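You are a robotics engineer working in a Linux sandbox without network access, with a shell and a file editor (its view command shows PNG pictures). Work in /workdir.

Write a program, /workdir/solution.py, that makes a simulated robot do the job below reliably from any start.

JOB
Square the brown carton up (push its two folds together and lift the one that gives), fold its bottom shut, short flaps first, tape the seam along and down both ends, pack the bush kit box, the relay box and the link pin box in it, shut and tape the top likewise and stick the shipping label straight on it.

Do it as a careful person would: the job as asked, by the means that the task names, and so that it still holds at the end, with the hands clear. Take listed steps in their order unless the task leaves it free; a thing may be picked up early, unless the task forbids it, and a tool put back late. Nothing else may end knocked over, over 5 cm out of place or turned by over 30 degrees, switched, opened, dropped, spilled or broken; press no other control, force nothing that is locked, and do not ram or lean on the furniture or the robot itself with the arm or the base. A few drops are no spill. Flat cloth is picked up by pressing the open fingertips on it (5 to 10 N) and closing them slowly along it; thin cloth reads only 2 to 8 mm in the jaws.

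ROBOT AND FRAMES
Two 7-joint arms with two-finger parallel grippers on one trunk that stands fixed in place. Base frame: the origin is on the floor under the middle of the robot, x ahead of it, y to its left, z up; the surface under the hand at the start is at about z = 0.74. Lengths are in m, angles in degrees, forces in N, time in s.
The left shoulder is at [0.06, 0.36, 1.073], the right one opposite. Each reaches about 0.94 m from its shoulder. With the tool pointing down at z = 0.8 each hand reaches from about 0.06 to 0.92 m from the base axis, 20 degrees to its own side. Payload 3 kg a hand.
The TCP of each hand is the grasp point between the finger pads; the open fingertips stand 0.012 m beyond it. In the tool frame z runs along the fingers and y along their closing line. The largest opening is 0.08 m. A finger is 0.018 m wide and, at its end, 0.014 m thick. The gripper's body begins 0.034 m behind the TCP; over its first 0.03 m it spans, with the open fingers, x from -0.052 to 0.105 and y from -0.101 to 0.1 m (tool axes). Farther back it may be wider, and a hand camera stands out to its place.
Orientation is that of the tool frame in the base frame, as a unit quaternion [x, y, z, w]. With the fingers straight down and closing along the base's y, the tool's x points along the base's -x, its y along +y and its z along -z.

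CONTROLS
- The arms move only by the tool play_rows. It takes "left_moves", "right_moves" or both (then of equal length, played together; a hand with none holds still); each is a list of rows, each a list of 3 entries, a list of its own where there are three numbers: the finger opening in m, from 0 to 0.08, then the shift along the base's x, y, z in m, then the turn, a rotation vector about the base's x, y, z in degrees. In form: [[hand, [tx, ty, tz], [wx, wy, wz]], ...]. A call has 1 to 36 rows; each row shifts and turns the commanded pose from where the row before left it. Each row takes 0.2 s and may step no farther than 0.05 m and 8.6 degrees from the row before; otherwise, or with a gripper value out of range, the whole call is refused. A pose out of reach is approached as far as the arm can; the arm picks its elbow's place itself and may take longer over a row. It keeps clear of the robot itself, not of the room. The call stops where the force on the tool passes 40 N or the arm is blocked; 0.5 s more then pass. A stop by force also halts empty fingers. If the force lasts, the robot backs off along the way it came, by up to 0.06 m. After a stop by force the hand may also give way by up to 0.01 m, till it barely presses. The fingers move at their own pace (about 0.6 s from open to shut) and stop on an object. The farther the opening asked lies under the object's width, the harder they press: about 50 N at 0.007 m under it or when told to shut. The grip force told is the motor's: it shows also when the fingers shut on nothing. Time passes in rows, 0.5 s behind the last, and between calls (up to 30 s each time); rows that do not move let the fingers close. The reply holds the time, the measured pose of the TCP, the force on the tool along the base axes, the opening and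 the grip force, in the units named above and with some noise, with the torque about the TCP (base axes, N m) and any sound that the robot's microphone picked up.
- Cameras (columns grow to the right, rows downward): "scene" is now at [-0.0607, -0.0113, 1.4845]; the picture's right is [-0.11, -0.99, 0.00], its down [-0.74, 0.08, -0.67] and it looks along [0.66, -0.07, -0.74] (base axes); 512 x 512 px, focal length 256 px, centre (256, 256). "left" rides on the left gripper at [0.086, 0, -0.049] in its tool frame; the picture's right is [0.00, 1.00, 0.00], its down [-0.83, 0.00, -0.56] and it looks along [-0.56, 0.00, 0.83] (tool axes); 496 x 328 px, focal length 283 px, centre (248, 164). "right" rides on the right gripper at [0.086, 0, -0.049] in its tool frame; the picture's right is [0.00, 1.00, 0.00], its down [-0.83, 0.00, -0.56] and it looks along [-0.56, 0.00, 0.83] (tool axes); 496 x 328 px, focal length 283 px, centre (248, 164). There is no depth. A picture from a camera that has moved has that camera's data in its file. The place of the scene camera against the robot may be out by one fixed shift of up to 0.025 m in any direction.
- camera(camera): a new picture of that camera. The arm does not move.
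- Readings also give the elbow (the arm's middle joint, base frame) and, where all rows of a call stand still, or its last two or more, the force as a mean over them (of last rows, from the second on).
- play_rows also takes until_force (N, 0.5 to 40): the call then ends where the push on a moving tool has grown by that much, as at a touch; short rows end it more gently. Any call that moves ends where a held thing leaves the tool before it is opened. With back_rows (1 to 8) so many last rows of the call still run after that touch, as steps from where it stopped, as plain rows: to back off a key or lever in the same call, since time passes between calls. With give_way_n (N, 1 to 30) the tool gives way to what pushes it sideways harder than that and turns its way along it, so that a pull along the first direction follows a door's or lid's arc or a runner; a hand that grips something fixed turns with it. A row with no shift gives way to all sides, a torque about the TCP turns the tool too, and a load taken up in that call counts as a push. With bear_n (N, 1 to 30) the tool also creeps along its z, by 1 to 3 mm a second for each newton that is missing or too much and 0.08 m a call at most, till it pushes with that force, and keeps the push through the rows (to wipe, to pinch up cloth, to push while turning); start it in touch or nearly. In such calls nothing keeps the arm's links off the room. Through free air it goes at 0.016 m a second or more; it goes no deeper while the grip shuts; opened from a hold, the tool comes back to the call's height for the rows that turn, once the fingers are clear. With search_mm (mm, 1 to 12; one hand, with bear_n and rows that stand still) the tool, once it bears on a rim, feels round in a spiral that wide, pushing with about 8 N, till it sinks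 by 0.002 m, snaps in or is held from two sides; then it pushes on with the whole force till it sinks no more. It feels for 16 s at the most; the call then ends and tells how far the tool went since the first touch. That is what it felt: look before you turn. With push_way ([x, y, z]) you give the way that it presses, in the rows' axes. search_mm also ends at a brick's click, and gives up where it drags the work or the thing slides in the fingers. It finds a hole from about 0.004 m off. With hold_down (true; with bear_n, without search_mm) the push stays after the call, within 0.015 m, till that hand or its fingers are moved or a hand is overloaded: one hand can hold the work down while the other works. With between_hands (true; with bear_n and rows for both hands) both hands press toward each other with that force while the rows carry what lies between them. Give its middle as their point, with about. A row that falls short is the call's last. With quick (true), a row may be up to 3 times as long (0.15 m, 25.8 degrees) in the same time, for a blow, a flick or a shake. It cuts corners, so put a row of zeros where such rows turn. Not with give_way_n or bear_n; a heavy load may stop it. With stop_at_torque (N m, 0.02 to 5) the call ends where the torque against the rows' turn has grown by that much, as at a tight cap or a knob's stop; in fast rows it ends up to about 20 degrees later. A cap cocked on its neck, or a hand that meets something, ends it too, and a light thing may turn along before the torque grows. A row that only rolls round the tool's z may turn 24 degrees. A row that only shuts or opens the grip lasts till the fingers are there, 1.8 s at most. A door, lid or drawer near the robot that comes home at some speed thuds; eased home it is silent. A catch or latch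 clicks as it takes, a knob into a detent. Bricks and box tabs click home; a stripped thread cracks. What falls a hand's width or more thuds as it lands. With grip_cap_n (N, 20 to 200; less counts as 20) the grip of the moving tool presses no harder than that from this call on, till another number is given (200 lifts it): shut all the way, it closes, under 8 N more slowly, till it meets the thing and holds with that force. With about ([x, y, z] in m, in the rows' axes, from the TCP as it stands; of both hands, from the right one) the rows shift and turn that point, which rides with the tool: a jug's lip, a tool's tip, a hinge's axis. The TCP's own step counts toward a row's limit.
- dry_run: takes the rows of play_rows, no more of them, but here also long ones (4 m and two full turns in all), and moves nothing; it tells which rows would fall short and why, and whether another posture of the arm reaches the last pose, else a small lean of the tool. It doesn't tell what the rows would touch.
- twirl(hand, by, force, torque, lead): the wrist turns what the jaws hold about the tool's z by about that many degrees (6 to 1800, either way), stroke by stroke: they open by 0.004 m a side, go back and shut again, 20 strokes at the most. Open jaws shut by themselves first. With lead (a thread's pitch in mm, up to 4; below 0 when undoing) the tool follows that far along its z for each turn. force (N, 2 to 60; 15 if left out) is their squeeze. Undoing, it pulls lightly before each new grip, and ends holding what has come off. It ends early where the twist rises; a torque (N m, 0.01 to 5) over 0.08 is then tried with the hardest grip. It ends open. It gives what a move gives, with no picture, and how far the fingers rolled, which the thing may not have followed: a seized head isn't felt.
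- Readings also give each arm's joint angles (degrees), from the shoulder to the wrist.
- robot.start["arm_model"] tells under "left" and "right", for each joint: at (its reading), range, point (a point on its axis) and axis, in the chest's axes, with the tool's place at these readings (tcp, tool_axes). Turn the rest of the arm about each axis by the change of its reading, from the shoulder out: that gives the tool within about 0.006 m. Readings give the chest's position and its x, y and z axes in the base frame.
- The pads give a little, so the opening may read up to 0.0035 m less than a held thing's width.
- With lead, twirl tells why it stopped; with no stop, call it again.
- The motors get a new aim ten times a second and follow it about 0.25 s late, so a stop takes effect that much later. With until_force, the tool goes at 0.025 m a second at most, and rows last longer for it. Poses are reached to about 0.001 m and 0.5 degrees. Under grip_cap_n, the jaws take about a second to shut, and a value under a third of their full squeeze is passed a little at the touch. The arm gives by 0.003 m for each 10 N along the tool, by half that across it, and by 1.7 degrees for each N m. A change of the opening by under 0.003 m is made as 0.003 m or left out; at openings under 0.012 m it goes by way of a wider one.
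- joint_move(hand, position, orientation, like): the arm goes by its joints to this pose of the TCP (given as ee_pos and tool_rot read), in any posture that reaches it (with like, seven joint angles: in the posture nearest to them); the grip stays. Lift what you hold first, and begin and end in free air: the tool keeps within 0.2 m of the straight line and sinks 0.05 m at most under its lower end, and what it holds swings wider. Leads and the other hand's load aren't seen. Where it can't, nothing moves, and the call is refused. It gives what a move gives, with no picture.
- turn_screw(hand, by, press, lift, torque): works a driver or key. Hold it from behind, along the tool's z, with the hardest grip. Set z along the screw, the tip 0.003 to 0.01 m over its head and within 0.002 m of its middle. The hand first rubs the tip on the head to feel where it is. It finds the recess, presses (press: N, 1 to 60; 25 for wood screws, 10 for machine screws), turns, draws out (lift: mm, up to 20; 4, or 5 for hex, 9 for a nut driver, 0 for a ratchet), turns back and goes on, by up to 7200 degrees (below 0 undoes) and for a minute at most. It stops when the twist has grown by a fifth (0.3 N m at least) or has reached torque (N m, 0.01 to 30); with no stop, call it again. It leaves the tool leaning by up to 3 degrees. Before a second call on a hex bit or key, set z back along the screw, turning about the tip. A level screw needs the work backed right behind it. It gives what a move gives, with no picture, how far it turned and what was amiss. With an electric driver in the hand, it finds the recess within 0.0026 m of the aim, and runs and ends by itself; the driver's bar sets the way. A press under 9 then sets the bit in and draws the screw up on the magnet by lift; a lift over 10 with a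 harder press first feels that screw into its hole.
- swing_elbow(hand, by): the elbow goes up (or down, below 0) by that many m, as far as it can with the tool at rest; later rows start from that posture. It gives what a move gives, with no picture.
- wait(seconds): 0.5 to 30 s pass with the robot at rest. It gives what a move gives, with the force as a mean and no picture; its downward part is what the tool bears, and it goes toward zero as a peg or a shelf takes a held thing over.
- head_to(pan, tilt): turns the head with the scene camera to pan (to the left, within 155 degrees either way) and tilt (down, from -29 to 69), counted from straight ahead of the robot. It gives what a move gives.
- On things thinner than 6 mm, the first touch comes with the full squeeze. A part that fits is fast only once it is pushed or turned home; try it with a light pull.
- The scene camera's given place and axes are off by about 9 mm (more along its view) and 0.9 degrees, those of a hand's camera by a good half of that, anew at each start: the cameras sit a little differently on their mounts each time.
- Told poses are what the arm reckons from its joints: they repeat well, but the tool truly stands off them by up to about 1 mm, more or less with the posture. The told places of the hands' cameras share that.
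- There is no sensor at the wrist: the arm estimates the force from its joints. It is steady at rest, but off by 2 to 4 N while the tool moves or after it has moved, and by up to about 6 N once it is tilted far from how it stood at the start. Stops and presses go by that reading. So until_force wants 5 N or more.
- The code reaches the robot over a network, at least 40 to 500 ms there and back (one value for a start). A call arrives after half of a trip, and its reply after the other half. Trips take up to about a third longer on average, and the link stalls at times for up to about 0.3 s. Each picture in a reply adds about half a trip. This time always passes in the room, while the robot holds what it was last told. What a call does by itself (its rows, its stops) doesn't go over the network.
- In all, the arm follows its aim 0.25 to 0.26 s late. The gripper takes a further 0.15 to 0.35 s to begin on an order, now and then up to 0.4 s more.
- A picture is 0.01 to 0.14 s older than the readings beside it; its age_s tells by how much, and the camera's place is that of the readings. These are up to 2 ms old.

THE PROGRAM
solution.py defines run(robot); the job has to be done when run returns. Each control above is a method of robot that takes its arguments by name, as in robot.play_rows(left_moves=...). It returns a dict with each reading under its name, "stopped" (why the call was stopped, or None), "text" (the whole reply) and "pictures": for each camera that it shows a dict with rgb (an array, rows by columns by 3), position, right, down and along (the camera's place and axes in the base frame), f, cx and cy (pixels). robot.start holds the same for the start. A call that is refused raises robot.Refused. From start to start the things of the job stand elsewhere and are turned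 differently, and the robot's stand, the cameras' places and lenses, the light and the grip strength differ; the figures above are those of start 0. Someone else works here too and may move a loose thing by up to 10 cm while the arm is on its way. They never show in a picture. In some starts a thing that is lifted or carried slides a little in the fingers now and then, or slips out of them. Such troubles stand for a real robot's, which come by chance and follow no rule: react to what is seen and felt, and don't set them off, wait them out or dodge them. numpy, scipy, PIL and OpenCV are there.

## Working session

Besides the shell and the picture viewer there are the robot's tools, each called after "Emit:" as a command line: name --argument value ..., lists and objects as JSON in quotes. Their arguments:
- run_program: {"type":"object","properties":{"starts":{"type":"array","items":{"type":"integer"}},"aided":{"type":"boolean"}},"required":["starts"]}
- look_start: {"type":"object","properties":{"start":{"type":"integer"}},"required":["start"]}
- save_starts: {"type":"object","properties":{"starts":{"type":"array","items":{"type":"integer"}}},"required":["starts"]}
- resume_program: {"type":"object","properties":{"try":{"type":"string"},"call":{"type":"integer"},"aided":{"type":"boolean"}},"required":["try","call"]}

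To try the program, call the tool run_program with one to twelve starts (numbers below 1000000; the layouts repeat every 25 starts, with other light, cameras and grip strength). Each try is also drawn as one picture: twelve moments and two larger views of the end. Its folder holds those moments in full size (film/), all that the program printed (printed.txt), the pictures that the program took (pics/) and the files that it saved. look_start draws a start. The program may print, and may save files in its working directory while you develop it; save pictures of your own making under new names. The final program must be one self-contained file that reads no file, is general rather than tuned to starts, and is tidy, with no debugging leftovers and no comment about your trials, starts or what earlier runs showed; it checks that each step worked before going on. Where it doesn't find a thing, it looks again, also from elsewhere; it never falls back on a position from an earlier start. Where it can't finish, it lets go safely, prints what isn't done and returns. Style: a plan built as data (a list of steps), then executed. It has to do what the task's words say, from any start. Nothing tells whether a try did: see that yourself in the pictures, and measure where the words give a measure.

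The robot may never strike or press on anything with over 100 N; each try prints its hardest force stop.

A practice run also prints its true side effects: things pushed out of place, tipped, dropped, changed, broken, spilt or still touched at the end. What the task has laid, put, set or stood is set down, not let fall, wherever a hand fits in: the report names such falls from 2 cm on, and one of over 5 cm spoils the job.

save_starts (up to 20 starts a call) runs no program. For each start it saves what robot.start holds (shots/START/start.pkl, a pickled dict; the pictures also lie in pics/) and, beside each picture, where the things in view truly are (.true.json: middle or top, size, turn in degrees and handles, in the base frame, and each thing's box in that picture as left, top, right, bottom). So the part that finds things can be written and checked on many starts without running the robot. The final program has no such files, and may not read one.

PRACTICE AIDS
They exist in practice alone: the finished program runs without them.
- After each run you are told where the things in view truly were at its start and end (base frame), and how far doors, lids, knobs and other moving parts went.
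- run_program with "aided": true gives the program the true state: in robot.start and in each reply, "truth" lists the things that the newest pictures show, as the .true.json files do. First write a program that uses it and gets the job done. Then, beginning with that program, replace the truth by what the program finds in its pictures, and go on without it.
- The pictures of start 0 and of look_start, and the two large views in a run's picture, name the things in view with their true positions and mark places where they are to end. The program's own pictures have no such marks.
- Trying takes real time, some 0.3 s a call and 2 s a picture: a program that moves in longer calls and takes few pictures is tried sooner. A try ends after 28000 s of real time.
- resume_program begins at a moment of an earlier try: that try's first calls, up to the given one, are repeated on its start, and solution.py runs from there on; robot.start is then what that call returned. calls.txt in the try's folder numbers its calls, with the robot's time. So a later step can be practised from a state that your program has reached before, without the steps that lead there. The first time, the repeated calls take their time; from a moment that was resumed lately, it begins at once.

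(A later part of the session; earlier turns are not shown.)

```bash
cd /workdir && cat main/a_base.py
```

```text
"""Squares up a flat carton, tapes its bottom, packs three boxes, tapes its top and labels it.

The job is the list PLAN near the end. Before it come the geometry, the arms, the vision and the
steps themselves. Lengths are in m, angles in degrees, forces in N, all in the base frame.
"""
from collections import Counter, namedtuple
from contextlib import suppress
from itertools import product

import cv2
import numpy as np
from scipy.spatial.distance import cdist
from scipy.spatial.transform import Rotation


class Trouble(Exception):
    """A move or a check did not come out as it should."""


def require(condition, complaint):
    if not condition:
        raise Trouble(complaint)


# ---------------------------------------------------------------------------------------------
# Geometry
# ---------------------------------------------------------------------------------------------

TABLE = 0.74
HANDS = ("left", "right")
SIDE = {"left": 1, "right": -1}
AHEAD, LEFT, UP = np.eye(3)

# A goal for one hand; an entry that is None stays as it is.
Pose = namedtuple("Pose", "p R grip", defaults=(None, None, None))


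def vec(*values):
    return np.array(values, float)


def sin(degrees):
    return np.sin(np.radians(degrees))


def cos(degrees):
    return np.cos(np.radians(degrees))


def unit(vector):
    return vector / np.linalg.norm(vector)


def way(degrees):
    """The level unit vector with this heading."""
    return vec(cos(degrees), sin(degrees), 0)


def wrap(angle, period=360.0, near=0.0):
    """The angle that equals this one, up to whole periods, and lies closest to `near`."""
    return near + (angle - near + period / 2) % period - period / 2


def turn(axis, degrees):
    return Rotation.from_rotvec(unit(axis) * degrees, degrees=True).as_matrix()


def axes(x, z):
    return np.column_stack([x, np.cross(z, x), z])


def tool(heading, tilt=0.0, camera=-1):
    """Fingers that point down, swung toward `heading` by `tilt` and closing across it.

    The hand camera is ahead of the fingers (1) or behind them (-1).
    """
    ahead = way(heading)
    return axes(camera * (ahead * cos(tilt) + UP * sin(tilt)), ahead * sin(tilt) - UP * cos(tilt))


def raised(pose, by):
    return pose._replace(p=pose.p + UP * by)


def block(*values):
    """All combinations of the given coordinates, as rows."""
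    return np.array(np.meshgrid(*values), float).reshape(len(values), -1).T


# ---------------------------------------------------------------------------------------------
# The hands' shape, and their distance from the things on the table
# ---------------------------------------------------------------------------------------------

FINGER_TIP = 0.012
FINGER_HALF_WIDTH = 0.009
FINGER_THICKNESS = 0.014
WIDE_OPEN = 0.08
CAMERA_AT = vec(0.086, 0, -0.049)
CAMERA_LEAN = 34.2

# An upright block that stands on the table: middle, heading, half sizes and height of its top.
Obstacle = namedtuple("Obstacle", "x y yaw half_x half_y top")


def fingertips_at(point, R, grip=None, normal=None):
    """The pose that puts the fingertips on a point; on a slanted surface their leading edge."""
    edge = 0.0 if normal is None else np.clip(6 * normal @ R[:, 0], -1, 1)
    return Pose(point - R[:, 2] * FINGER_TIP + R[:, 0] * FINGER_HALF_WIDTH * edge, R, grip)


def hand_points(pose):
    """Points spread over the fingers, the gripper's body, its camera and the wrist."""
    inner = pose.grip / 2
    outer = inner + FINGER_THICKNESS
    parts = [
        block((-0.009, 0.009), (-outer, -inner, inner, outer), (FINGER_TIP, -0.012)),
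        block((-0.012, 0.012), (-outer - 0.014, outer + 0.014), (-0.03,)),
        block((-0.028, 0, 0.028), np.linspace(-0.104, 0.104, 15), (-0.036, -0.112)),
        block(np.linspace(-0.028, 0.028, 5), (-0.104, 0.104), np.linspace(-0.036, -0.112, 6)),
        block((-0.055,), (-0.04, 0, 0.04), (-0.04, -0.075, -0.112)),
        block((0.05, 0.07, 0.09, 0.11), (-0.024, 0, 0.024), (-0.04, -0.085)),
        np.array([way(angle) * 0.05 - UP * back
                  for angle in range(0, 360, 30) for back in (0.12, 0.16, 0.2, 0.24)]),
    ]
    return pose.p + np.vstack(parts) @ pose.R.T


def gap(points, obstacles):
    """The least distance between the points and the obstacles, below 0 where one is inside."""
    least = 1.0
    for item in obstacles:
        offset = points - vec(item.x, item.y, item.top)
        beyond = np.column_stack([abs(offset @ way(item.yaw)) - item.half_x,
                                  abs(offset @ way(item.yaw + 90)) - item.half_y, offset[:, 2]])
        distance = np.linalg.norm(np.maximum(beyond, 0), axis=1) + np.minimum(beyond.max(1), 0)
        least = min(least, distance.min())
    return least


def clearance(poses, obstacles):
    return gap(np.vstack([hand_points(pose) for pose in poses]), obstacles)


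# ---------------------------------------------------------------------------------------------
# The arms
# ---------------------------------------------------------------------------------------------

REST_POSTURE = (10, 5, 4, 115, 0, 60, 15)

# The most that a hand sinks in one row, so that meeting something is never a hard blow.
DESCENT = 0.02


def other(hand):
    return HANDS[hand == "left"]


def span(hand, x, y):
    """How far a spot on the table is from under the hand's shoulder."""
    return np.hypot(x - 0.06, y - 0.36 * SIDE[hand])


def rest_pose(hand):
    return Pose(vec(0.52, 0.45 * SIDE[hand], 1.12), tool(0))


class Chain:
    """The kinematics of one arm, for choosing postures and judging reach."""

    def __init__(self, start, hand):
        model, chest = start["arm_model"][hand], np.array(start["chest position"])
        self.at = np.radians(model["at"])
        self.low, self.high = np.radians(model["range"]).T
        self.points = np.array(model["point"]) + chest
        self.axes = np.array([unit(np.array(axis, float)) for axis in model["axis"]])
        self.crosses = [np.cross(np.eye(3), axis) for axis in self.axes]
        self.tcp = np.array(model["tcp"]) + chest
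        self.tool = Rotation.from_matrix(np.array(model["tool_axes"]).T).as_matrix()

    def forward(self, q):
        """The tool's pose at these joint angles (radians), and the Jacobian there."""
        R, shift, points, directions = np.eye(3), np.zeros(3), [], []
        for point, axis, cross, angle in zip(self.points, self.axes, self.crosses, q - self.at):
            points.append(R @ point + shift)
            directions.append(R @ axis)
            step = np.eye(3) + np.sin(angle) * cross + (1 - np.cos(angle)) * cross @ cross
            shift = shift + R @ (point - step @ point)
            R = R @ step
        p, directions = R @ self.tcp + shift, np.array(directions)
        jacobian = np.vstack([np.cross(directions, p - np.array(points)).T, 0.3 * directions.T])
        return Pose(p, R @ self.tool), jacobian

    def solve(self, goal, like):
        """Joint angles near `like` for the goal, and the degrees left to the nearest joint stop.

        The margin is negative where the goal is out of reach.
        """
        q = np.radians(like)
        for _ in range(40):
            pose, jacobian = self.forward(q)
            twist = Rotation.from_matrix(goal.R @ pose.R.T).as_rotvec()
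            error = np.r_[goal.p - pose.p, 0.3 * twist]
            if np.linalg.norm(error) < 5e-4:
                return np.degrees(q), np.degrees(np.minimum(q - self.low, self.high - q).min())
            change = jacobian.T @ np.linalg.solve(jacobian @ jacobian.T + 1e-4 * np.eye(6), error)
            q = np.clip(q + change * min(1, 0.3 / abs(change).max()), self.low, self.high)
        return np.degrees(q), -1.0


class Arms:
    """Moves both arms through goals given as absolute poses."""

    def __init__(self, robot):
        self.robot = robot
        self.reading = dict(robot.start)
        self.chain = {hand: Chain(robot.start, hand) for hand in HANDS}
        self.aim = {hand: self.measured(hand, WIDE_OPEN) for hand in HANDS}
        self.ceiling = TABLE + 0.3
        self.heard = ""

    def call(self, control, **arguments):
        reply = getattr(self.robot, control)(**arguments)
        self.reading.update(reply)
        self.heard += "".join(line for line in reply["text"].splitlines() if "heard" in line)
        return reply

    def measured(self, hand, grip=None):
        return Pose(np.array(self.reading[hand + "_ee_pos"], float),
                    Rotation.from_quat(self.reading[hand + "_tool_rot"]).as_matrix(), grip)

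    def force(self, hand):
        return np.array(self.reading[hand + "_wrist_force"], float)

    def opening(self, hand):
        return self.reading[hand + "_grip_width"]

    def take_up(self, hands):
        """After a stop, the commanded poses are the measured ones."""
        for hand in hands:
            self.aim[hand] = self.measured(hand, self.aim[hand].grip)

    def rows(self, paths, step, spin, least, ramp):
        """Rows that lead through the goals, with both hands reaching theirs at the same time."""
        rows = {hand: [] for hand in paths}
        for goals in zip(*paths.values()):
            legs, count = [], least
            for hand, goal in zip(paths, goals):
                start = self.aim[hand]
                goal = Pose(*(old if new is None else new for old, new in zip(start, goal)))
                shift = goal.p - start.p
                twist = Rotation.from_matrix(goal.R @ start.R.T).as_rotvec(degrees=True)
                count = max(count, np.linalg.norm(shift) / step, np.linalg.norm(twist) / spin,
                            -shift[2] / DESCENT)
                legs.append((hand, start.grip if ramp else goal.grip, goal.grip, shift, twist))
                self.aim[hand] = goal
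            count = int(np.ceil(count))
            for hand, first, last, shift, twist in legs:
                rows[hand] += [[float(grip), (shift / count).tolist(), (twist / count).tolist()]
                               for grip in np.linspace(first, last, count + 1)[1:]]
        return rows

    def move(self, paths, step=0.04, spin=8.0, least=1, ramp=False, **options):
        """Lead each hand through its list of poses. True where `until_force` felt a touch."""
        rows = self.rows(paths, step, spin, least, ramp)
        for first in range(0, len(rows[next(iter(rows))]), 36):
            batch = {hand + "_moves": moves[first:first + 36] for hand, moves in rows.items()}
            reply = self.call("play_rows", **batch, **options)
            stopped = reply["stopped"]
            if stopped:
                self.take_up(HANDS if "limit" in stopped else paths)
                touched = "as was asked" in stopped or "blocked" in stopped
                require(touched and "until_force" in options, stopped)
                return True
            for hand in paths:
                if any(key.startswith(hand) and "out of reach" in key for key in reply):
                    short = np.linalg.norm(self.aim[hand].p - self.measured(hand).p)
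                    self.take_up([hand] if short < 0.012 else paths)
                    require(short < 0.012, f"the {hand} arm does not reach")
        return False

    def go(self, hand, *poses, **options):
        return self.move({hand: poses}, **options)

    def both(self, poses_of, **options):
        """Move both hands at once, through the poses that `poses_of(hand)` lists."""
        return self.move({hand: poses_of(hand) for hand in HANDS}, **options)

    def grasp(self, hand, force):
        """Shut the fingers and give the width that they stopped at."""
        self.go(hand, Pose(grip=0.0), grip_cap_n=force)
        return self.opening(hand)

    def press(self, hand, direction, force, give):
        """Advance in short moves until the push has grown by `force`; `give` is in m per N."""
        free = self.force(hand)
        for _ in range(7):
            missing = force - (free - self.force(hand)) @ direction
            if missing < 1:
                return
            self.go(hand, Pose(self.aim[hand].p + direction * min(missing * give, 0.006)))

    def overhead(self, pose):
        """The pose, raised as far as needed for the whole hand to pass over everything."""
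        lowest = hand_points(pose._replace(grip=WIDE_OPEN))[:, 2].min()
        return raised(pose, max(0.0, self.ceiling - lowest))

    def rise(self, *hands):
        paths = {hand: [self.overhead(self.aim[hand])] for hand in hands}
        if any(path[0].p[2] > self.aim[hand].p[2] + 0.003 for hand, path in paths.items()):
            self.move(paths)

    def posture(self, hand, pose, like=None):
        """Joint angles for a pose and their margin; by default the rest posture, rolled to suit."""
        if like is None:
            outward = np.degrees(np.arctan2(SIDE[hand] * pose.p[1] - 0.36, pose.p[0] - 0.06))
            camera = np.degrees(np.arctan2(SIDE[hand] * pose.R[1, 0], pose.R[0, 0]))
            like = REST_POSTURE[:6] + (wrap(camera - outward - 165, near=-45),)
        return self.chain[hand].solve(pose, like)

    def can_reach(self, hand, pose, like=None):
        """Whether the arm gets to the pose, and to the place overhead of it."""
        return all(self.posture(hand, goal, like)[1] > 5 for goal in (pose, self.overhead(pose)))

    def swing(self, hand, pose, angles, splits=2):
        """Go by the joints; a way that is refused is tried in two halves."""
        try:
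            reply = self.call("joint_move", hand=hand, position=pose.p.tolist(),
                              orientation=Rotation.from_matrix(pose.R).as_quat().tolist(),
                              like=[float(angle) for angle in angles])
        except self.robot.Refused as refusal:
            require(splits > 0, f"the {hand} arm finds no way: {refusal}")
            between = (np.array(self.reading[hand + "_joint angles"]) + angles) / 2
            half = self.overhead(self.chain[hand].forward(np.radians(between))[0])
            self.swing(hand, half, self.chain[hand].solve(half, between)[0], splits - 1)
            self.swing(hand, pose, angles, splits - 1)
            return
        self.aim[hand] = pose._replace(grip=self.aim[hand].grip)
        if reply["stopped"]:
            self.take_up([hand])
            raise Trouble(reply["stopped"])

    def travel(self, hand, pose, like=None):
        """Rise, then go by the joints to a place overhead of the pose, in the posture given."""
        self.rise(hand)
        goal = self.overhead(pose)
        homeward = unit((self.chain[hand].points[0] - goal.p) * (1, 1, 0))
        goals = [goal._replace(p=goal.p + homeward * nearer) for nearer in (0, 0.02, 0.04)]
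        goal = next((goal for goal in goals if self.posture(hand, goal, like)[1] > 2), goal)
        self.swing(hand, goal, self.posture(hand, goal, like)[0])

    def reach(self, hand, pose, like=None):
        """Get to a pose: straight where it is close, else by way of a place overhead of it."""
        aim = self.aim[hand]
        turned = Rotation.from_matrix(pose.R @ aim.R.T).magnitude()
        if np.linalg.norm((pose.p - aim.p)[:2]) > 0.12 or turned > np.radians(45):
            self.travel(hand, pose, like)
        aim = self.aim[hand]
        if np.linalg.norm(pose.p - aim.p) > 1e-4 or pose.grip != aim.grip or turned > 1e-3:
            self.go(hand, pose)

    def rest(self, *hands):
        away = [hand for hand in hands
                if np.linalg.norm(self.aim[hand].p - rest_pose(hand).p) > 0.01]
        if away:
            self.rise(*away)
        for hand in away:
            self.travel(hand, rest_pose(hand))

    def make_way(self, hand, pose):
        """Rest a hand if it is close to a pose that the other hand is to take."""
        if cdist(hand_points(self.aim[hand]), hand_points(pose)).min() < 0.05:
            self.rest(hand)
```

```bash
cd /workdir && cat main/b_vision.py
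```

```text
# ---------------------------------------------------------------------------------------------
# The things of the job, as convex parts whose outline can be matched with a picture
# ---------------------------------------------------------------------------------------------

# Shares of red, green and blue, with the light balanced so that the table is grey.
GREY = np.full(3, 1 / 3)
COLOURS = {"grey": GREY, "beige": vec(0.379, 0.334, 0.287), "brown": vec(0.41, 0.335, 0.255),
           "orange": vec(0.5, 0.32, 0.18), "red": vec(0.58, 0.22, 0.2),
           "yellow": vec(0.47, 0.39, 0.14), "green": vec(0.26, 0.42, 0.32),
           "blue": vec(0.23, 0.3, 0.47)}

CARD = 0.0035
HALF_LENGTH, HALF_WIDTH = 0.11375, 0.0785
FLAP = 0.075
FEEDER_HEIGHT = 0.075
HALF_LABEL = (0.057, 0.038)
LABEL_PINCH = 0.025

# The ways in which each box can lie, upright first: its length, its width and its height.
BOXES = {"relay box": [(0.044, 0.05, 0.036), (0.044, 0.036, 0.05), (0.036, 0.05, 0.044)],
         "bush kit box": [(0.09, 0.052, 0.036), (0.09, 0.036, 0.052)],
         "link pin box": [(0.085, 0.036, 0.03), (0.085, 0.03, 0.036)]}

# Where a rigid thing is: the middle of its foot, its heading, how far its nose dips, for a box
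# its size as it lies, and for a fallen gun how far it has rolled over about its handle.
Place = namedtuple("Place", "x y yaw z dip size over", defaults=(TABLE, 0.0, None, 0))

# The squared-up carton: its middle, the heading of its seam, the height of the long flaps'
# hinges, its shear, and how far each upper flap is folded in from upright.
Carton = namedtuple("Carton", "x y yaw z skew left right short", defaults=(0.0, 0.0, 0.0, 0.0))

# parts(place) lists convex parts; the thing looks the same after a turn by `period`. A camera
# aims `height` over its foot from `distance`. Its blocks are (x, y, half x, half y, height).
Thing = namedtuple("Thing", "colour parts period foot height distance blocks")


def middle(place, height=0.0):
    return vec(place.x, place.y, place.z + height)


def orientation(place):
    return turn(UP, place.yaw) @ turn(LEFT, place.dip)


def relative(pose, place):
    """A hand's pose in the frame of a thing."""
    return Pose((pose.p - middle(place)) @ orientation(place), orientation(place).T @ pose.R)


def absolute(hold, place):
    """The hand's pose that brings a thing, held like this, to a place."""
    return Pose(middle(place) + orientation(place) @ hold.p, orientation(place) @ hold.R)


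def slipped(hold, before, after):
    """The new hold on a thing that first seemed to be at one place and now at another."""
    return absolute(relative(hold, after), before)


def rigid(*parts):
    return lambda place: [middle(place) + part @ orientation(place).T for part in parts]


def flat_panels():
    """The upper faces of the flat carton's four walls and of their flaps."""
    panels = []
    for first, last, reach in (((-0.185, 0.0033), (0.035, 0.0033), 0.1268),
                               ((0.035, 0.0033), (0.185, 0.0085), 0.1252),
                               ((-0.035, 0.0098), (0.185, 0.0098), 0.1268),
                               ((-0.185, 0.0046), (-0.035, 0.0098), 0.1252)):
        for more, half in ((0.0015, 0.0505), (-0.0025, reach)):
            panels.append(np.array([(x + end * more, y, z) for y in (-half, half)
                                    for end, (x, z) in ((-1, first), (1, last))]))
    return panels


def box_parts(place):
    length, width, height = place.size
    corners = block((-length / 2, length / 2), (-width / 2, width / 2), (0.002, height - 0.0013))
    return rigid(corners)(place)


def carton_parts(carton):
    along = way(carton.yaw)
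    across = way(carton.yaw + 90 - carton.skew)
    hinges = [middle(carton) + along * HALF_LENGTH * a + across * HALF_WIDTH * b
              for a in (-1, 1) for b in (-1, 1)]
    parts = [np.array(hinges + [corner - UP * (carton.z - TABLE) for corner in hinges])]
    for outward, reach, extent, drop, angle in (
            (across, HALF_WIDTH, along * (HALF_LENGTH - CARD), 0.0, carton.left),
            (-across, HALF_WIDTH, along * (HALF_LENGTH - CARD), 0.0, carton.right),
            (along, HALF_LENGTH, across * (HALF_WIDTH - CARD), CARD, carton.short),
            (-along, HALF_LENGTH, across * (HALF_WIDTH - CARD), CARD, carton.short)):
        hinge = middle(carton, -drop) + outward * (reach - CARD / 2)
        length = (UP * cos(angle) - outward * sin(angle)) * FLAP
        face = (UP * sin(angle) + outward * cos(angle)) * CARD / 2
        parts.append(hinge + block((-1, 1), (0, 1), (-1, 1)) @ np.array([extent, length, face]))
    return parts


def hanging_label():
    """The label as it hangs from the fingers, counted from where their tips pinch it."""
    first, strips = -AHEAD * LABEL_PINCH, []
    for droop in (0, 10, 15):
        last = first + vec(cos(droop), 0, -sin(droop)) * HALF_LABEL[0] * 2 / 3
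        strips.append(np.array([end + LEFT * HALF_LABEL[1] * side
                                for end in (first, last) for side in (-1, 1)]))
        first = last
    return strips


GUN_HANDLE = block((-0.1503, -0.0229), (-0.027, -0.006), (0.015, 0.0416))
GUN_HUB = np.array([vec(0.0363, 0.0099, 0.0533) + way(k) * 0.036 for k in range(0, 360, 15)])
GUN_GRIP = vec(-0.06, -0.0165, 0.032)
GUN_ROLLER = vec(0.141, -0.048, 0.029)

# A fallen gun is known by its handle, and by where the roll of tape lies from the handle's middle.
FALLEN_HANDLE = block((-0.0637, 0.0637), (-0.0105, 0.0105), (-0.0133, 0.0133))
FALLEN_ROLL = np.array([vec(0.123, 0.0264, z) + way(k) * 0.054
                        for k in range(0, 360, 20) for z in (-0.023, 0.025)])


def fallen(part):
    return lambda place: rigid(part @ turn(AHEAD, place.over).T)(place)


THINGS = {
    "flat carton": Thing("brown", rigid(*flat_panels()), 180, TABLE, 0.01, 0.5,
                         [(0, 0, 0.188, 0.127, 0.013)]),
    "carton": Thing("brown", carton_parts, 180, None, -0.04, 0.46, []),
    "tape gun": Thing("red", rigid(GUN_HANDLE, GUN_HUB), 360, TABLE, 0.045, 0.32,
                      [(-0.087, -0.0165, 0.066, 0.012, 0.044), (0.036, 0.008, 0.055, 0.055, 0.058),
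                       (0.11, -0.035, 0.044, 0.028, 0.058)]),
    "fallen gun": Thing("red", fallen(FALLEN_HANDLE), 180, TABLE + 0.025, 0.0, 0.36, []),
    "label": Thing("white", rigid(block((-0.057, 0.057), (-0.038, 0.038), (0,))), 180,
                   TABLE + FEEDER_HEIGHT, 0.0, 0.24,
                   [(0.027, 0, 0.06, 0.059, FEEDER_HEIGHT), (0, 0, *HALF_LABEL, FEEDER_HEIGHT)]),
    "held label": Thing("white", rigid(*hanging_label()), 180, None, 0.0, 0.33, []),
    "relay box": Thing("yellow", box_parts, 180, TABLE, 0.02, 0.24, []),
    "bush kit box": Thing("blue", box_parts, 180, TABLE, 0.02, 0.24, []),
    "link pin box": Thing("green", box_parts, 180, TABLE, 0.02, 0.24, []),
}


# ---------------------------------------------------------------------------------------------
# Vision
# ---------------------------------------------------------------------------------------------

class Camera:
    """What is learnt about one camera: how it really sits, and how it sees the table's grey."""

    def __init__(self, name):
        self.name = name
        self.mount = np.zeros(6)
        self.doubt = np.repeat((0.018, 0.014) if name == "scene" else (0.005, 0.008), 3)
        self.table = None


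class View:
    """One picture, with the geometry that ties it to the base frame."""

    def __init__(self, camera, picture, opening=None):
        self.camera = camera
        self.position = np.array(picture["position"], float)
        self.axes = np.column_stack([picture[key] for key in ("right", "down", "along")])
        self.focal = picture["f"]
        self.centre = vec(picture["cx"], picture["cy"]) - 0.5
        rgb = cv2.GaussianBlur(np.asarray(picture["rgb"], np.float32), (0, 0), 0.7)
        self.size = rgb.shape[:2]
        self.free = np.ones(self.size, bool) if opening is None else ~self.fingers(opening)
        if camera.table is None:
            camera.table = self.table_colour(rgb)
        self.rgb = rgb / camera.table
        self.chroma = (self.rgb + 0.04) / (self.rgb.sum(2, keepdims=True) + 0.12)

    def fingers(self, opening):
        """The pixels that the camera's own hand may cover."""
        lean = turn(LEFT, -CAMERA_LEAN) @ axes(LEFT, UP)
        covered = np.zeros(self.size, np.uint8)
        for side in (-1, 1):
            finger = np.vstack([
                block((-0.014, 0.014), (opening / 2 - 0.005, opening / 2 + 0.02), (0.017,)),
                block((-0.017, 0.017), (opening / 2 - 0.005, opening / 2 + 0.04), (-0.034,))])
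            local = (finger * vec(1, side, 1) - CAMERA_AT) @ lean
            pixels = self.centre + self.focal * local[:, :2] / local[:, 2:]
            cv2.fillConvexPoly(covered, cv2.convexHull(pixels.round().astype(np.int32)), 1)
        return cv2.dilate(covered, np.ones((15, 15), np.uint8)) > 0

    def table_colour(self, rgb):
        """The commonest colour on the table top, apart from the warm ones."""
        spots = block(np.arange(0.58, 0.93, 0.015), np.arange(-0.5, 0.5, 0.015), (TABLE,))
        samples = self.sample(rgb, spots)[self.shows(self.project(spots))]
        samples = samples[samples[:, 2] > 0.87 * samples[:, 0]]
        require(len(samples) > 30, f"the {self.camera.name} camera does not show the table")
        tints = np.log(samples + 5)
        tints -= 0.8 * tints.mean(1, keepdims=True)
        alike = np.linalg.norm(tints[:, None] - tints, axis=2) < 0.07
        return np.median(samples[alike[alike.sum(1).argmax()]], axis=0)

    def project(self, points, mount=None):
        mount = self.camera.mount if mount is None else mount
        local = (points - self.position) @ self.axes - mount[:3]
        local = local + np.cross(local, mount[3:])
        return self.centre + self.focal * local[:, :2] / np.maximum(local[:, 2:], 0.02)

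    def ground(self, pixel, height):
        """The point at this height that a pixel shows."""
        mount = self.camera.mount
        local = np.r_[(pixel - self.centre) / self.focal, 1]
        ray = self.axes @ (local - np.cross(local, mount[3:]))
        origin = self.position + self.axes @ mount[:3]
        return origin + ray * (height - origin[2]) / min(ray[2], -0.05)

    def shows(self, pixels, border=3):
        """Which pixels lie in the picture and clear of the fingers."""
        columns, rows = pixels.round().astype(int).T
        inside = ((columns >= border) & (columns < self.size[1] - border)
                  & (rows >= border) & (rows < self.size[0] - border))
        return inside & self.free[rows * inside, columns * inside]

    def sample(self, image, points):
        columns, rows = self.project(points).round().astype(int).T
        return image[np.clip(rows, 0, self.size[0] - 1), np.clip(columns, 0, self.size[1] - 1)]

    def mask(self, *colours):
        """The pixels that are closer to one of these colours than to any other."""
        if colours == ("white",):
            return (self.rgb.min(2) > 1.35) & self.free
        distances = [np.linalg.norm(self.chroma - value, axis=2) for value in COLOURS.values()]
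        wanted = [list(COLOURS).index(colour) for colour in colours]
        return np.isin(np.argmin(distances, axis=0), wanted) & self.free

    def likeness(self, colour):
        """A picture that is about 1 on this colour and 0 round it; the same times brightness."""
        if colour == "white":
            return np.float32(np.dstack([self.rgb[..., 2] / 1.6] * 2))
        if colour == "red":
            hue = np.clip((self.chroma[..., 0] - self.chroma[..., 1]) / 0.33, 0, 1.2)
        else:
            line = COLOURS[colour] - GREY
            along = (self.chroma - GREY) @ line / (line @ line)
            aside = np.linalg.norm(self.chroma - GREY - along[..., None] * line, axis=2)
            penalty = np.maximum(aside / np.linalg.norm(line) - 0.45, 0)
            hue = np.clip(np.clip(along, 0, 1.2) - 2 * penalty, 0, None)
        return np.float32(np.dstack([hue, hue * self.rgb.mean(2)]))

    def cover(self, parts):
        """The pixels that the parts would cover."""
        covered = np.zeros(self.size, np.uint8)
        for part in parts:
            corners = np.clip(self.project(part) * 16, -1e5, 1e5).round().astype(np.int32)
            cv2.fillConvexPoly(covered, cv2.convexHull(corners), 1, shift=4)
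        return covered > 0

    def outline(self, parts):
        """Visible points of the parts' joint outline: weights on their corners, and normals."""
        pixels = self.project(np.vstack(parts))
        weights, normals, first = [], [], 0
        for part in parts:
            own = pixels[first:first + len(part)]
            hull = first + cv2.convexHull(np.float32(own), returnPoints=False)[:, 0]
            for a, b in zip(hull, np.roll(hull, -1)):
                edge = pixels[b] - pixels[a]
                length = np.linalg.norm(edge)
                count = int(min(length / 3 + 0.5, 120))
                for share in (np.arange(count) + 0.5) / max(count, 1):
                    weights.append(np.zeros(len(pixels)))
                    weights[-1][[a, b]] = 1 - share, share
                    normals.append(vec(edge[1], -edge[0]) / length)
            first += len(part)
        weights, normals = np.reshape(weights, (-1, len(pixels))), np.reshape(normals, (-1, 2))
        points = weights @ pixels
        keep = self.shows(points, 5)
        columns, rows = ((points + 2.5 * normals) * keep[:, None]).round().astype(int).T
        keep &= ~self.cover(parts)[rows, columns]
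        return weights[keep], normals[keep]


def edge_offsets(likeness, points, normals, reach):
    """How far out along each normal the colour ends, and whether it clearly does."""
    steps = np.arange(-reach - 2, reach + 2.01, 0.5)
    lines = points[:, None] + normals[:, None] * steps[:, None]
    beside = normals[:, None, ::-1] * (1, -1)
    samples = sum(cv2.remap(likeness, np.float32(lines + beside * shift), None, cv2.INTER_LINEAR,
                            borderMode=cv2.BORDER_REPLICATE) for shift in (-1, 0, 1)) / 3
    hue, amount = samples[..., 0], samples[..., 1]
    drop = hue[:, :-8] - hue[:, 8:]
    slope = np.maximum(amount[:, 3:-5] - amount[:, 5:-3], 0)
    steps = steps[4:-4]
    best = np.argmax(drop * np.exp(-0.5 * (steps / reach) ** 2), axis=1)
    near = slope ** 2 * (abs(steps - steps[best, None]) <= 2)
    return near @ steps / (near.sum(1) + 1e-9), drop[np.arange(len(best)), best] > 0.25


def fit(views, thing, guess, doubt, calibrate=False, reaches=(18, 12, 8, 5, 4, 3, 3)):
    """Move the thing's model until its outline lies on the colour edges in all the views.

    `doubt` gives the spread of each free entry of the guess. With `calibrate` the cameras'
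    mounts are fitted too. Gives the result and the share of the outline that was matched.
    """
    cameras = list(dict.fromkeys(view.camera for view in views)) if calibrate else []
    spread = np.concatenate([list(doubt.values())] + [camera.doubt for camera in cameras])
    prior = np.concatenate([[getattr(guess, key) for key in doubt], np.zeros(6 * len(cameras))])
    values = np.concatenate([prior[:len(doubt)]] + [camera.mount for camera in cameras])
    likenesses = [view.likeness(thing.colour) for view in views]

    def unpack(values):
        mounts = dict(zip(cameras, values[len(doubt):].reshape(-1, 6)))
        return guess._replace(**dict(zip(doubt, values))), mounts

    def corners(values):
        place, mounts = unpack(values)
        points = np.vstack(thing.parts(place))
        return [view.project(points, mounts.get(view.camera)) for view in views]

    share = 0.0
    for reach in reaches:
        parts, now = thing.parts(unpack(values)[0]), corners(values)
        nudged = [corners(values + 0.01 * nudge) for nudge in np.diag(spread)]
        slopes, misses, total = [], [], 0
        for index, view in enumerate(views):
            weights, normals = view.outline(parts)
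            if len(weights):
                offsets, clear = edge_offsets(likenesses[index], weights @ now[index], normals,
                                              reach)
                moves = [(weights @ (moved[index] - now[index]) * normals).sum(1) * 100
                         for moved in nudged]
                slopes.append(np.transpose(moves)[clear])
                misses.append(offsets[clear])
                total += len(weights)
        if total < 20:
            return guess, 0.0
        slopes, misses, change = np.vstack(slopes), np.concatenate(misses), np.zeros(len(values))
        for scale in (reach, reach / 2, reach / 4):
            trust = 0.2 / (1 + ((misses - slopes @ change) / scale) ** 2)
            change = np.linalg.solve(slopes.T * trust @ slopes + np.eye(len(values)),
                                     slopes.T * trust @ misses + (prior - values) / spread)
        values = values + change * spread
        share = np.sum(abs(misses - slopes @ change) < 1.5) / total
        for camera, mount in unpack(values)[1].items():
            camera.mount = mount
    return unpack(values)[0], share


def centroid(mask):
    moments = cv2.moments(np.uint8(mask), True)
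    return vec(moments["m10"], moments["m01"]) / max(moments["m00"], 1)


def blobs(mask, join):
    """The patches of a mask, largest first; pieces less than `join` pixels apart count as one."""
    mask = np.uint8(cv2.blur(np.float32(mask), (3, 3)) > 0.4)
    size = 2 * int(join / 2) + 1
    labels = cv2.connectedComponents(cv2.dilate(mask, np.ones((size, size), np.uint8)))[1] * mask
    areas = np.bincount(labels.ravel())[1:]
    return [labels == index + 1 for index in np.argsort(-areas)[:20] if areas[index] >= 15]


def filled(blob):
    """A patch with its print and other gaps filled in."""
    hull = cv2.convexHull(cv2.findNonZero(np.uint8(blob)))
    return cv2.fillConvexPoly(np.zeros(blob.shape, np.uint8), hull, 1) > 0


def sketch(view, name, guess, allowed):
    """Roughly where the thing is, from the patch of its colour that its shape covers best.

    Only places that `allowed(x, y)` accepts count. Gives None where no patch fits.
    """
    thing = THINGS[name]
    height = guess.z + thing.height
    scale = view.focal / np.linalg.norm(view.ground(view.centre, height) - view.position)
    best, best_overlap = None, 0.5
    for blob in blobs(view.mask(thing.colour), scale * (0.06 if name == "tape gun" else 0.008)):
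        blob = blob if name == "tape gun" else filled(blob) & view.free
        spot = view.ground(centroid(blob), height)
        if not allowed(*spot[:2]):
            continue
        place = guess._replace(x=spot[0], y=spot[1])
        for yaw in np.arange(0, thing.period, 10.0):
            place = place._replace(yaw=yaw)
            for _ in range(2):
                cover = view.cover(thing.parts(place)) & view.free
                shift = (spot - view.ground(centroid(cover), height)) * cover.any()
                place = place._replace(x=place.x + shift[0], y=place.y + shift[1])
            cover = view.cover(thing.parts(place)) & view.free
            overlap = np.sum(cover & blob) / np.sum(cover | blob)
            if overlap > best_overlap:
                best, best_overlap = place, overlap
            if overlap < 0.15 and thing.period == 180:
                break
    return best


def placings(views, carton):
    """The two places round about where the carton's corners fall best on its colour."""
    corners = np.vstack(carton_parts(carton._replace(x=0, y=0, yaw=0)))
    corners += 0.1 * (corners.mean(0) - corners)
    masks = [cv2.blur(np.float32(view.mask("brown", "orange")), (7, 7)) for view in views]
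    offsets = np.arange(-0.165, 0.17, 0.015)
    spots = block(carton.x + offsets, carton.y + offsets, (0,))
    found = []
    for yaw in carton.yaw + np.arange(-90, 90, 10):
        points = np.vstack(spots[:, None] + corners @ turn(UP, yaw).T)
        hits = sum(view.sample(mask, points) for view, mask in zip(views, masks))
        scores = hits.reshape(len(spots), -1).mean(1)
        x, y, _ = spots[scores.argmax()]
        found.append((scores.max(), carton._replace(x=x, y=y, yaw=yaw)))
    return [place for _, place in sorted(found)[-2:]]


def table_edges(view):
    """The table's near edge (x) and its left and right edges (y), from the head camera."""
    xs, ys = np.arange(0.4, 1.1, 0.005), np.arange(-0.9, 0.9, 0.005)
    spots = block(xs, ys, (TABLE,))
    shade = view.sample(view.rgb.mean(2), spots).reshape(len(ys), len(xs))
    tint = view.sample(np.linalg.norm(view.chroma - GREY, axis=2), spots).reshape(shade.shape)
    step = np.median((shade[:, 4:] - shade[:, :-4])[abs(ys) < 0.5], axis=0)
    near = xs[2 + np.argmax(step * (xs[2:-2] < 0.66))]
    unlike = np.maximum(abs(np.log(shade + 0.01)) / 0.35, tint / 0.03) > 1
    off_table = unlike[:, (xs > near + 0.02) & (xs < near + 0.5)].mean(1)
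    edges = []
    for side in (1, -1):
        outward, flags = ys[::side] * side, off_table[::side]
        jump = [flags[i:i + 8].mean() - flags[i - 12:i].mean() if 0.45 < y < 0.85 else -1
                for i, y in enumerate(outward)]
        edges.append(side * outward[np.argmax(jump)])
    return near, edges[0], edges[1]


def board_foot(view):
    """Where the leaflet's board meets the table; it faces against the place's heading."""
    xs, ys = np.arange(0.82, 1.25, 0.005), np.arange(-0.55, 0.55, 0.005)
    white = view.sample(view.rgb.min(2), block(xs, ys, (TABLE,))).reshape(len(ys), len(xs)) > 1.25
    patches = [patch for patch in blobs(white, 3) if patch.any(1).sum() > 45]
    if not patches:
        return None
    rows = patches[0].any(1)
    front = np.column_stack([xs[patches[0][rows].argmax(1)], ys[rows], TABLE + 0 * ys[rows]])
    on_line = max((abs((front - point) @ way(yaw)) < 0.008
                   for point in front[::4] for yaw in range(-30, 31, 2)), key=np.sum)
    x, y, _ = front[on_line].T
    slope, offset = np.polyfit(y, x, 1)
    centre = (y[0] + y[-1]) / 2
    return Place(offset + slope * centre, centre, -np.degrees(np.arctan(slope)))
```

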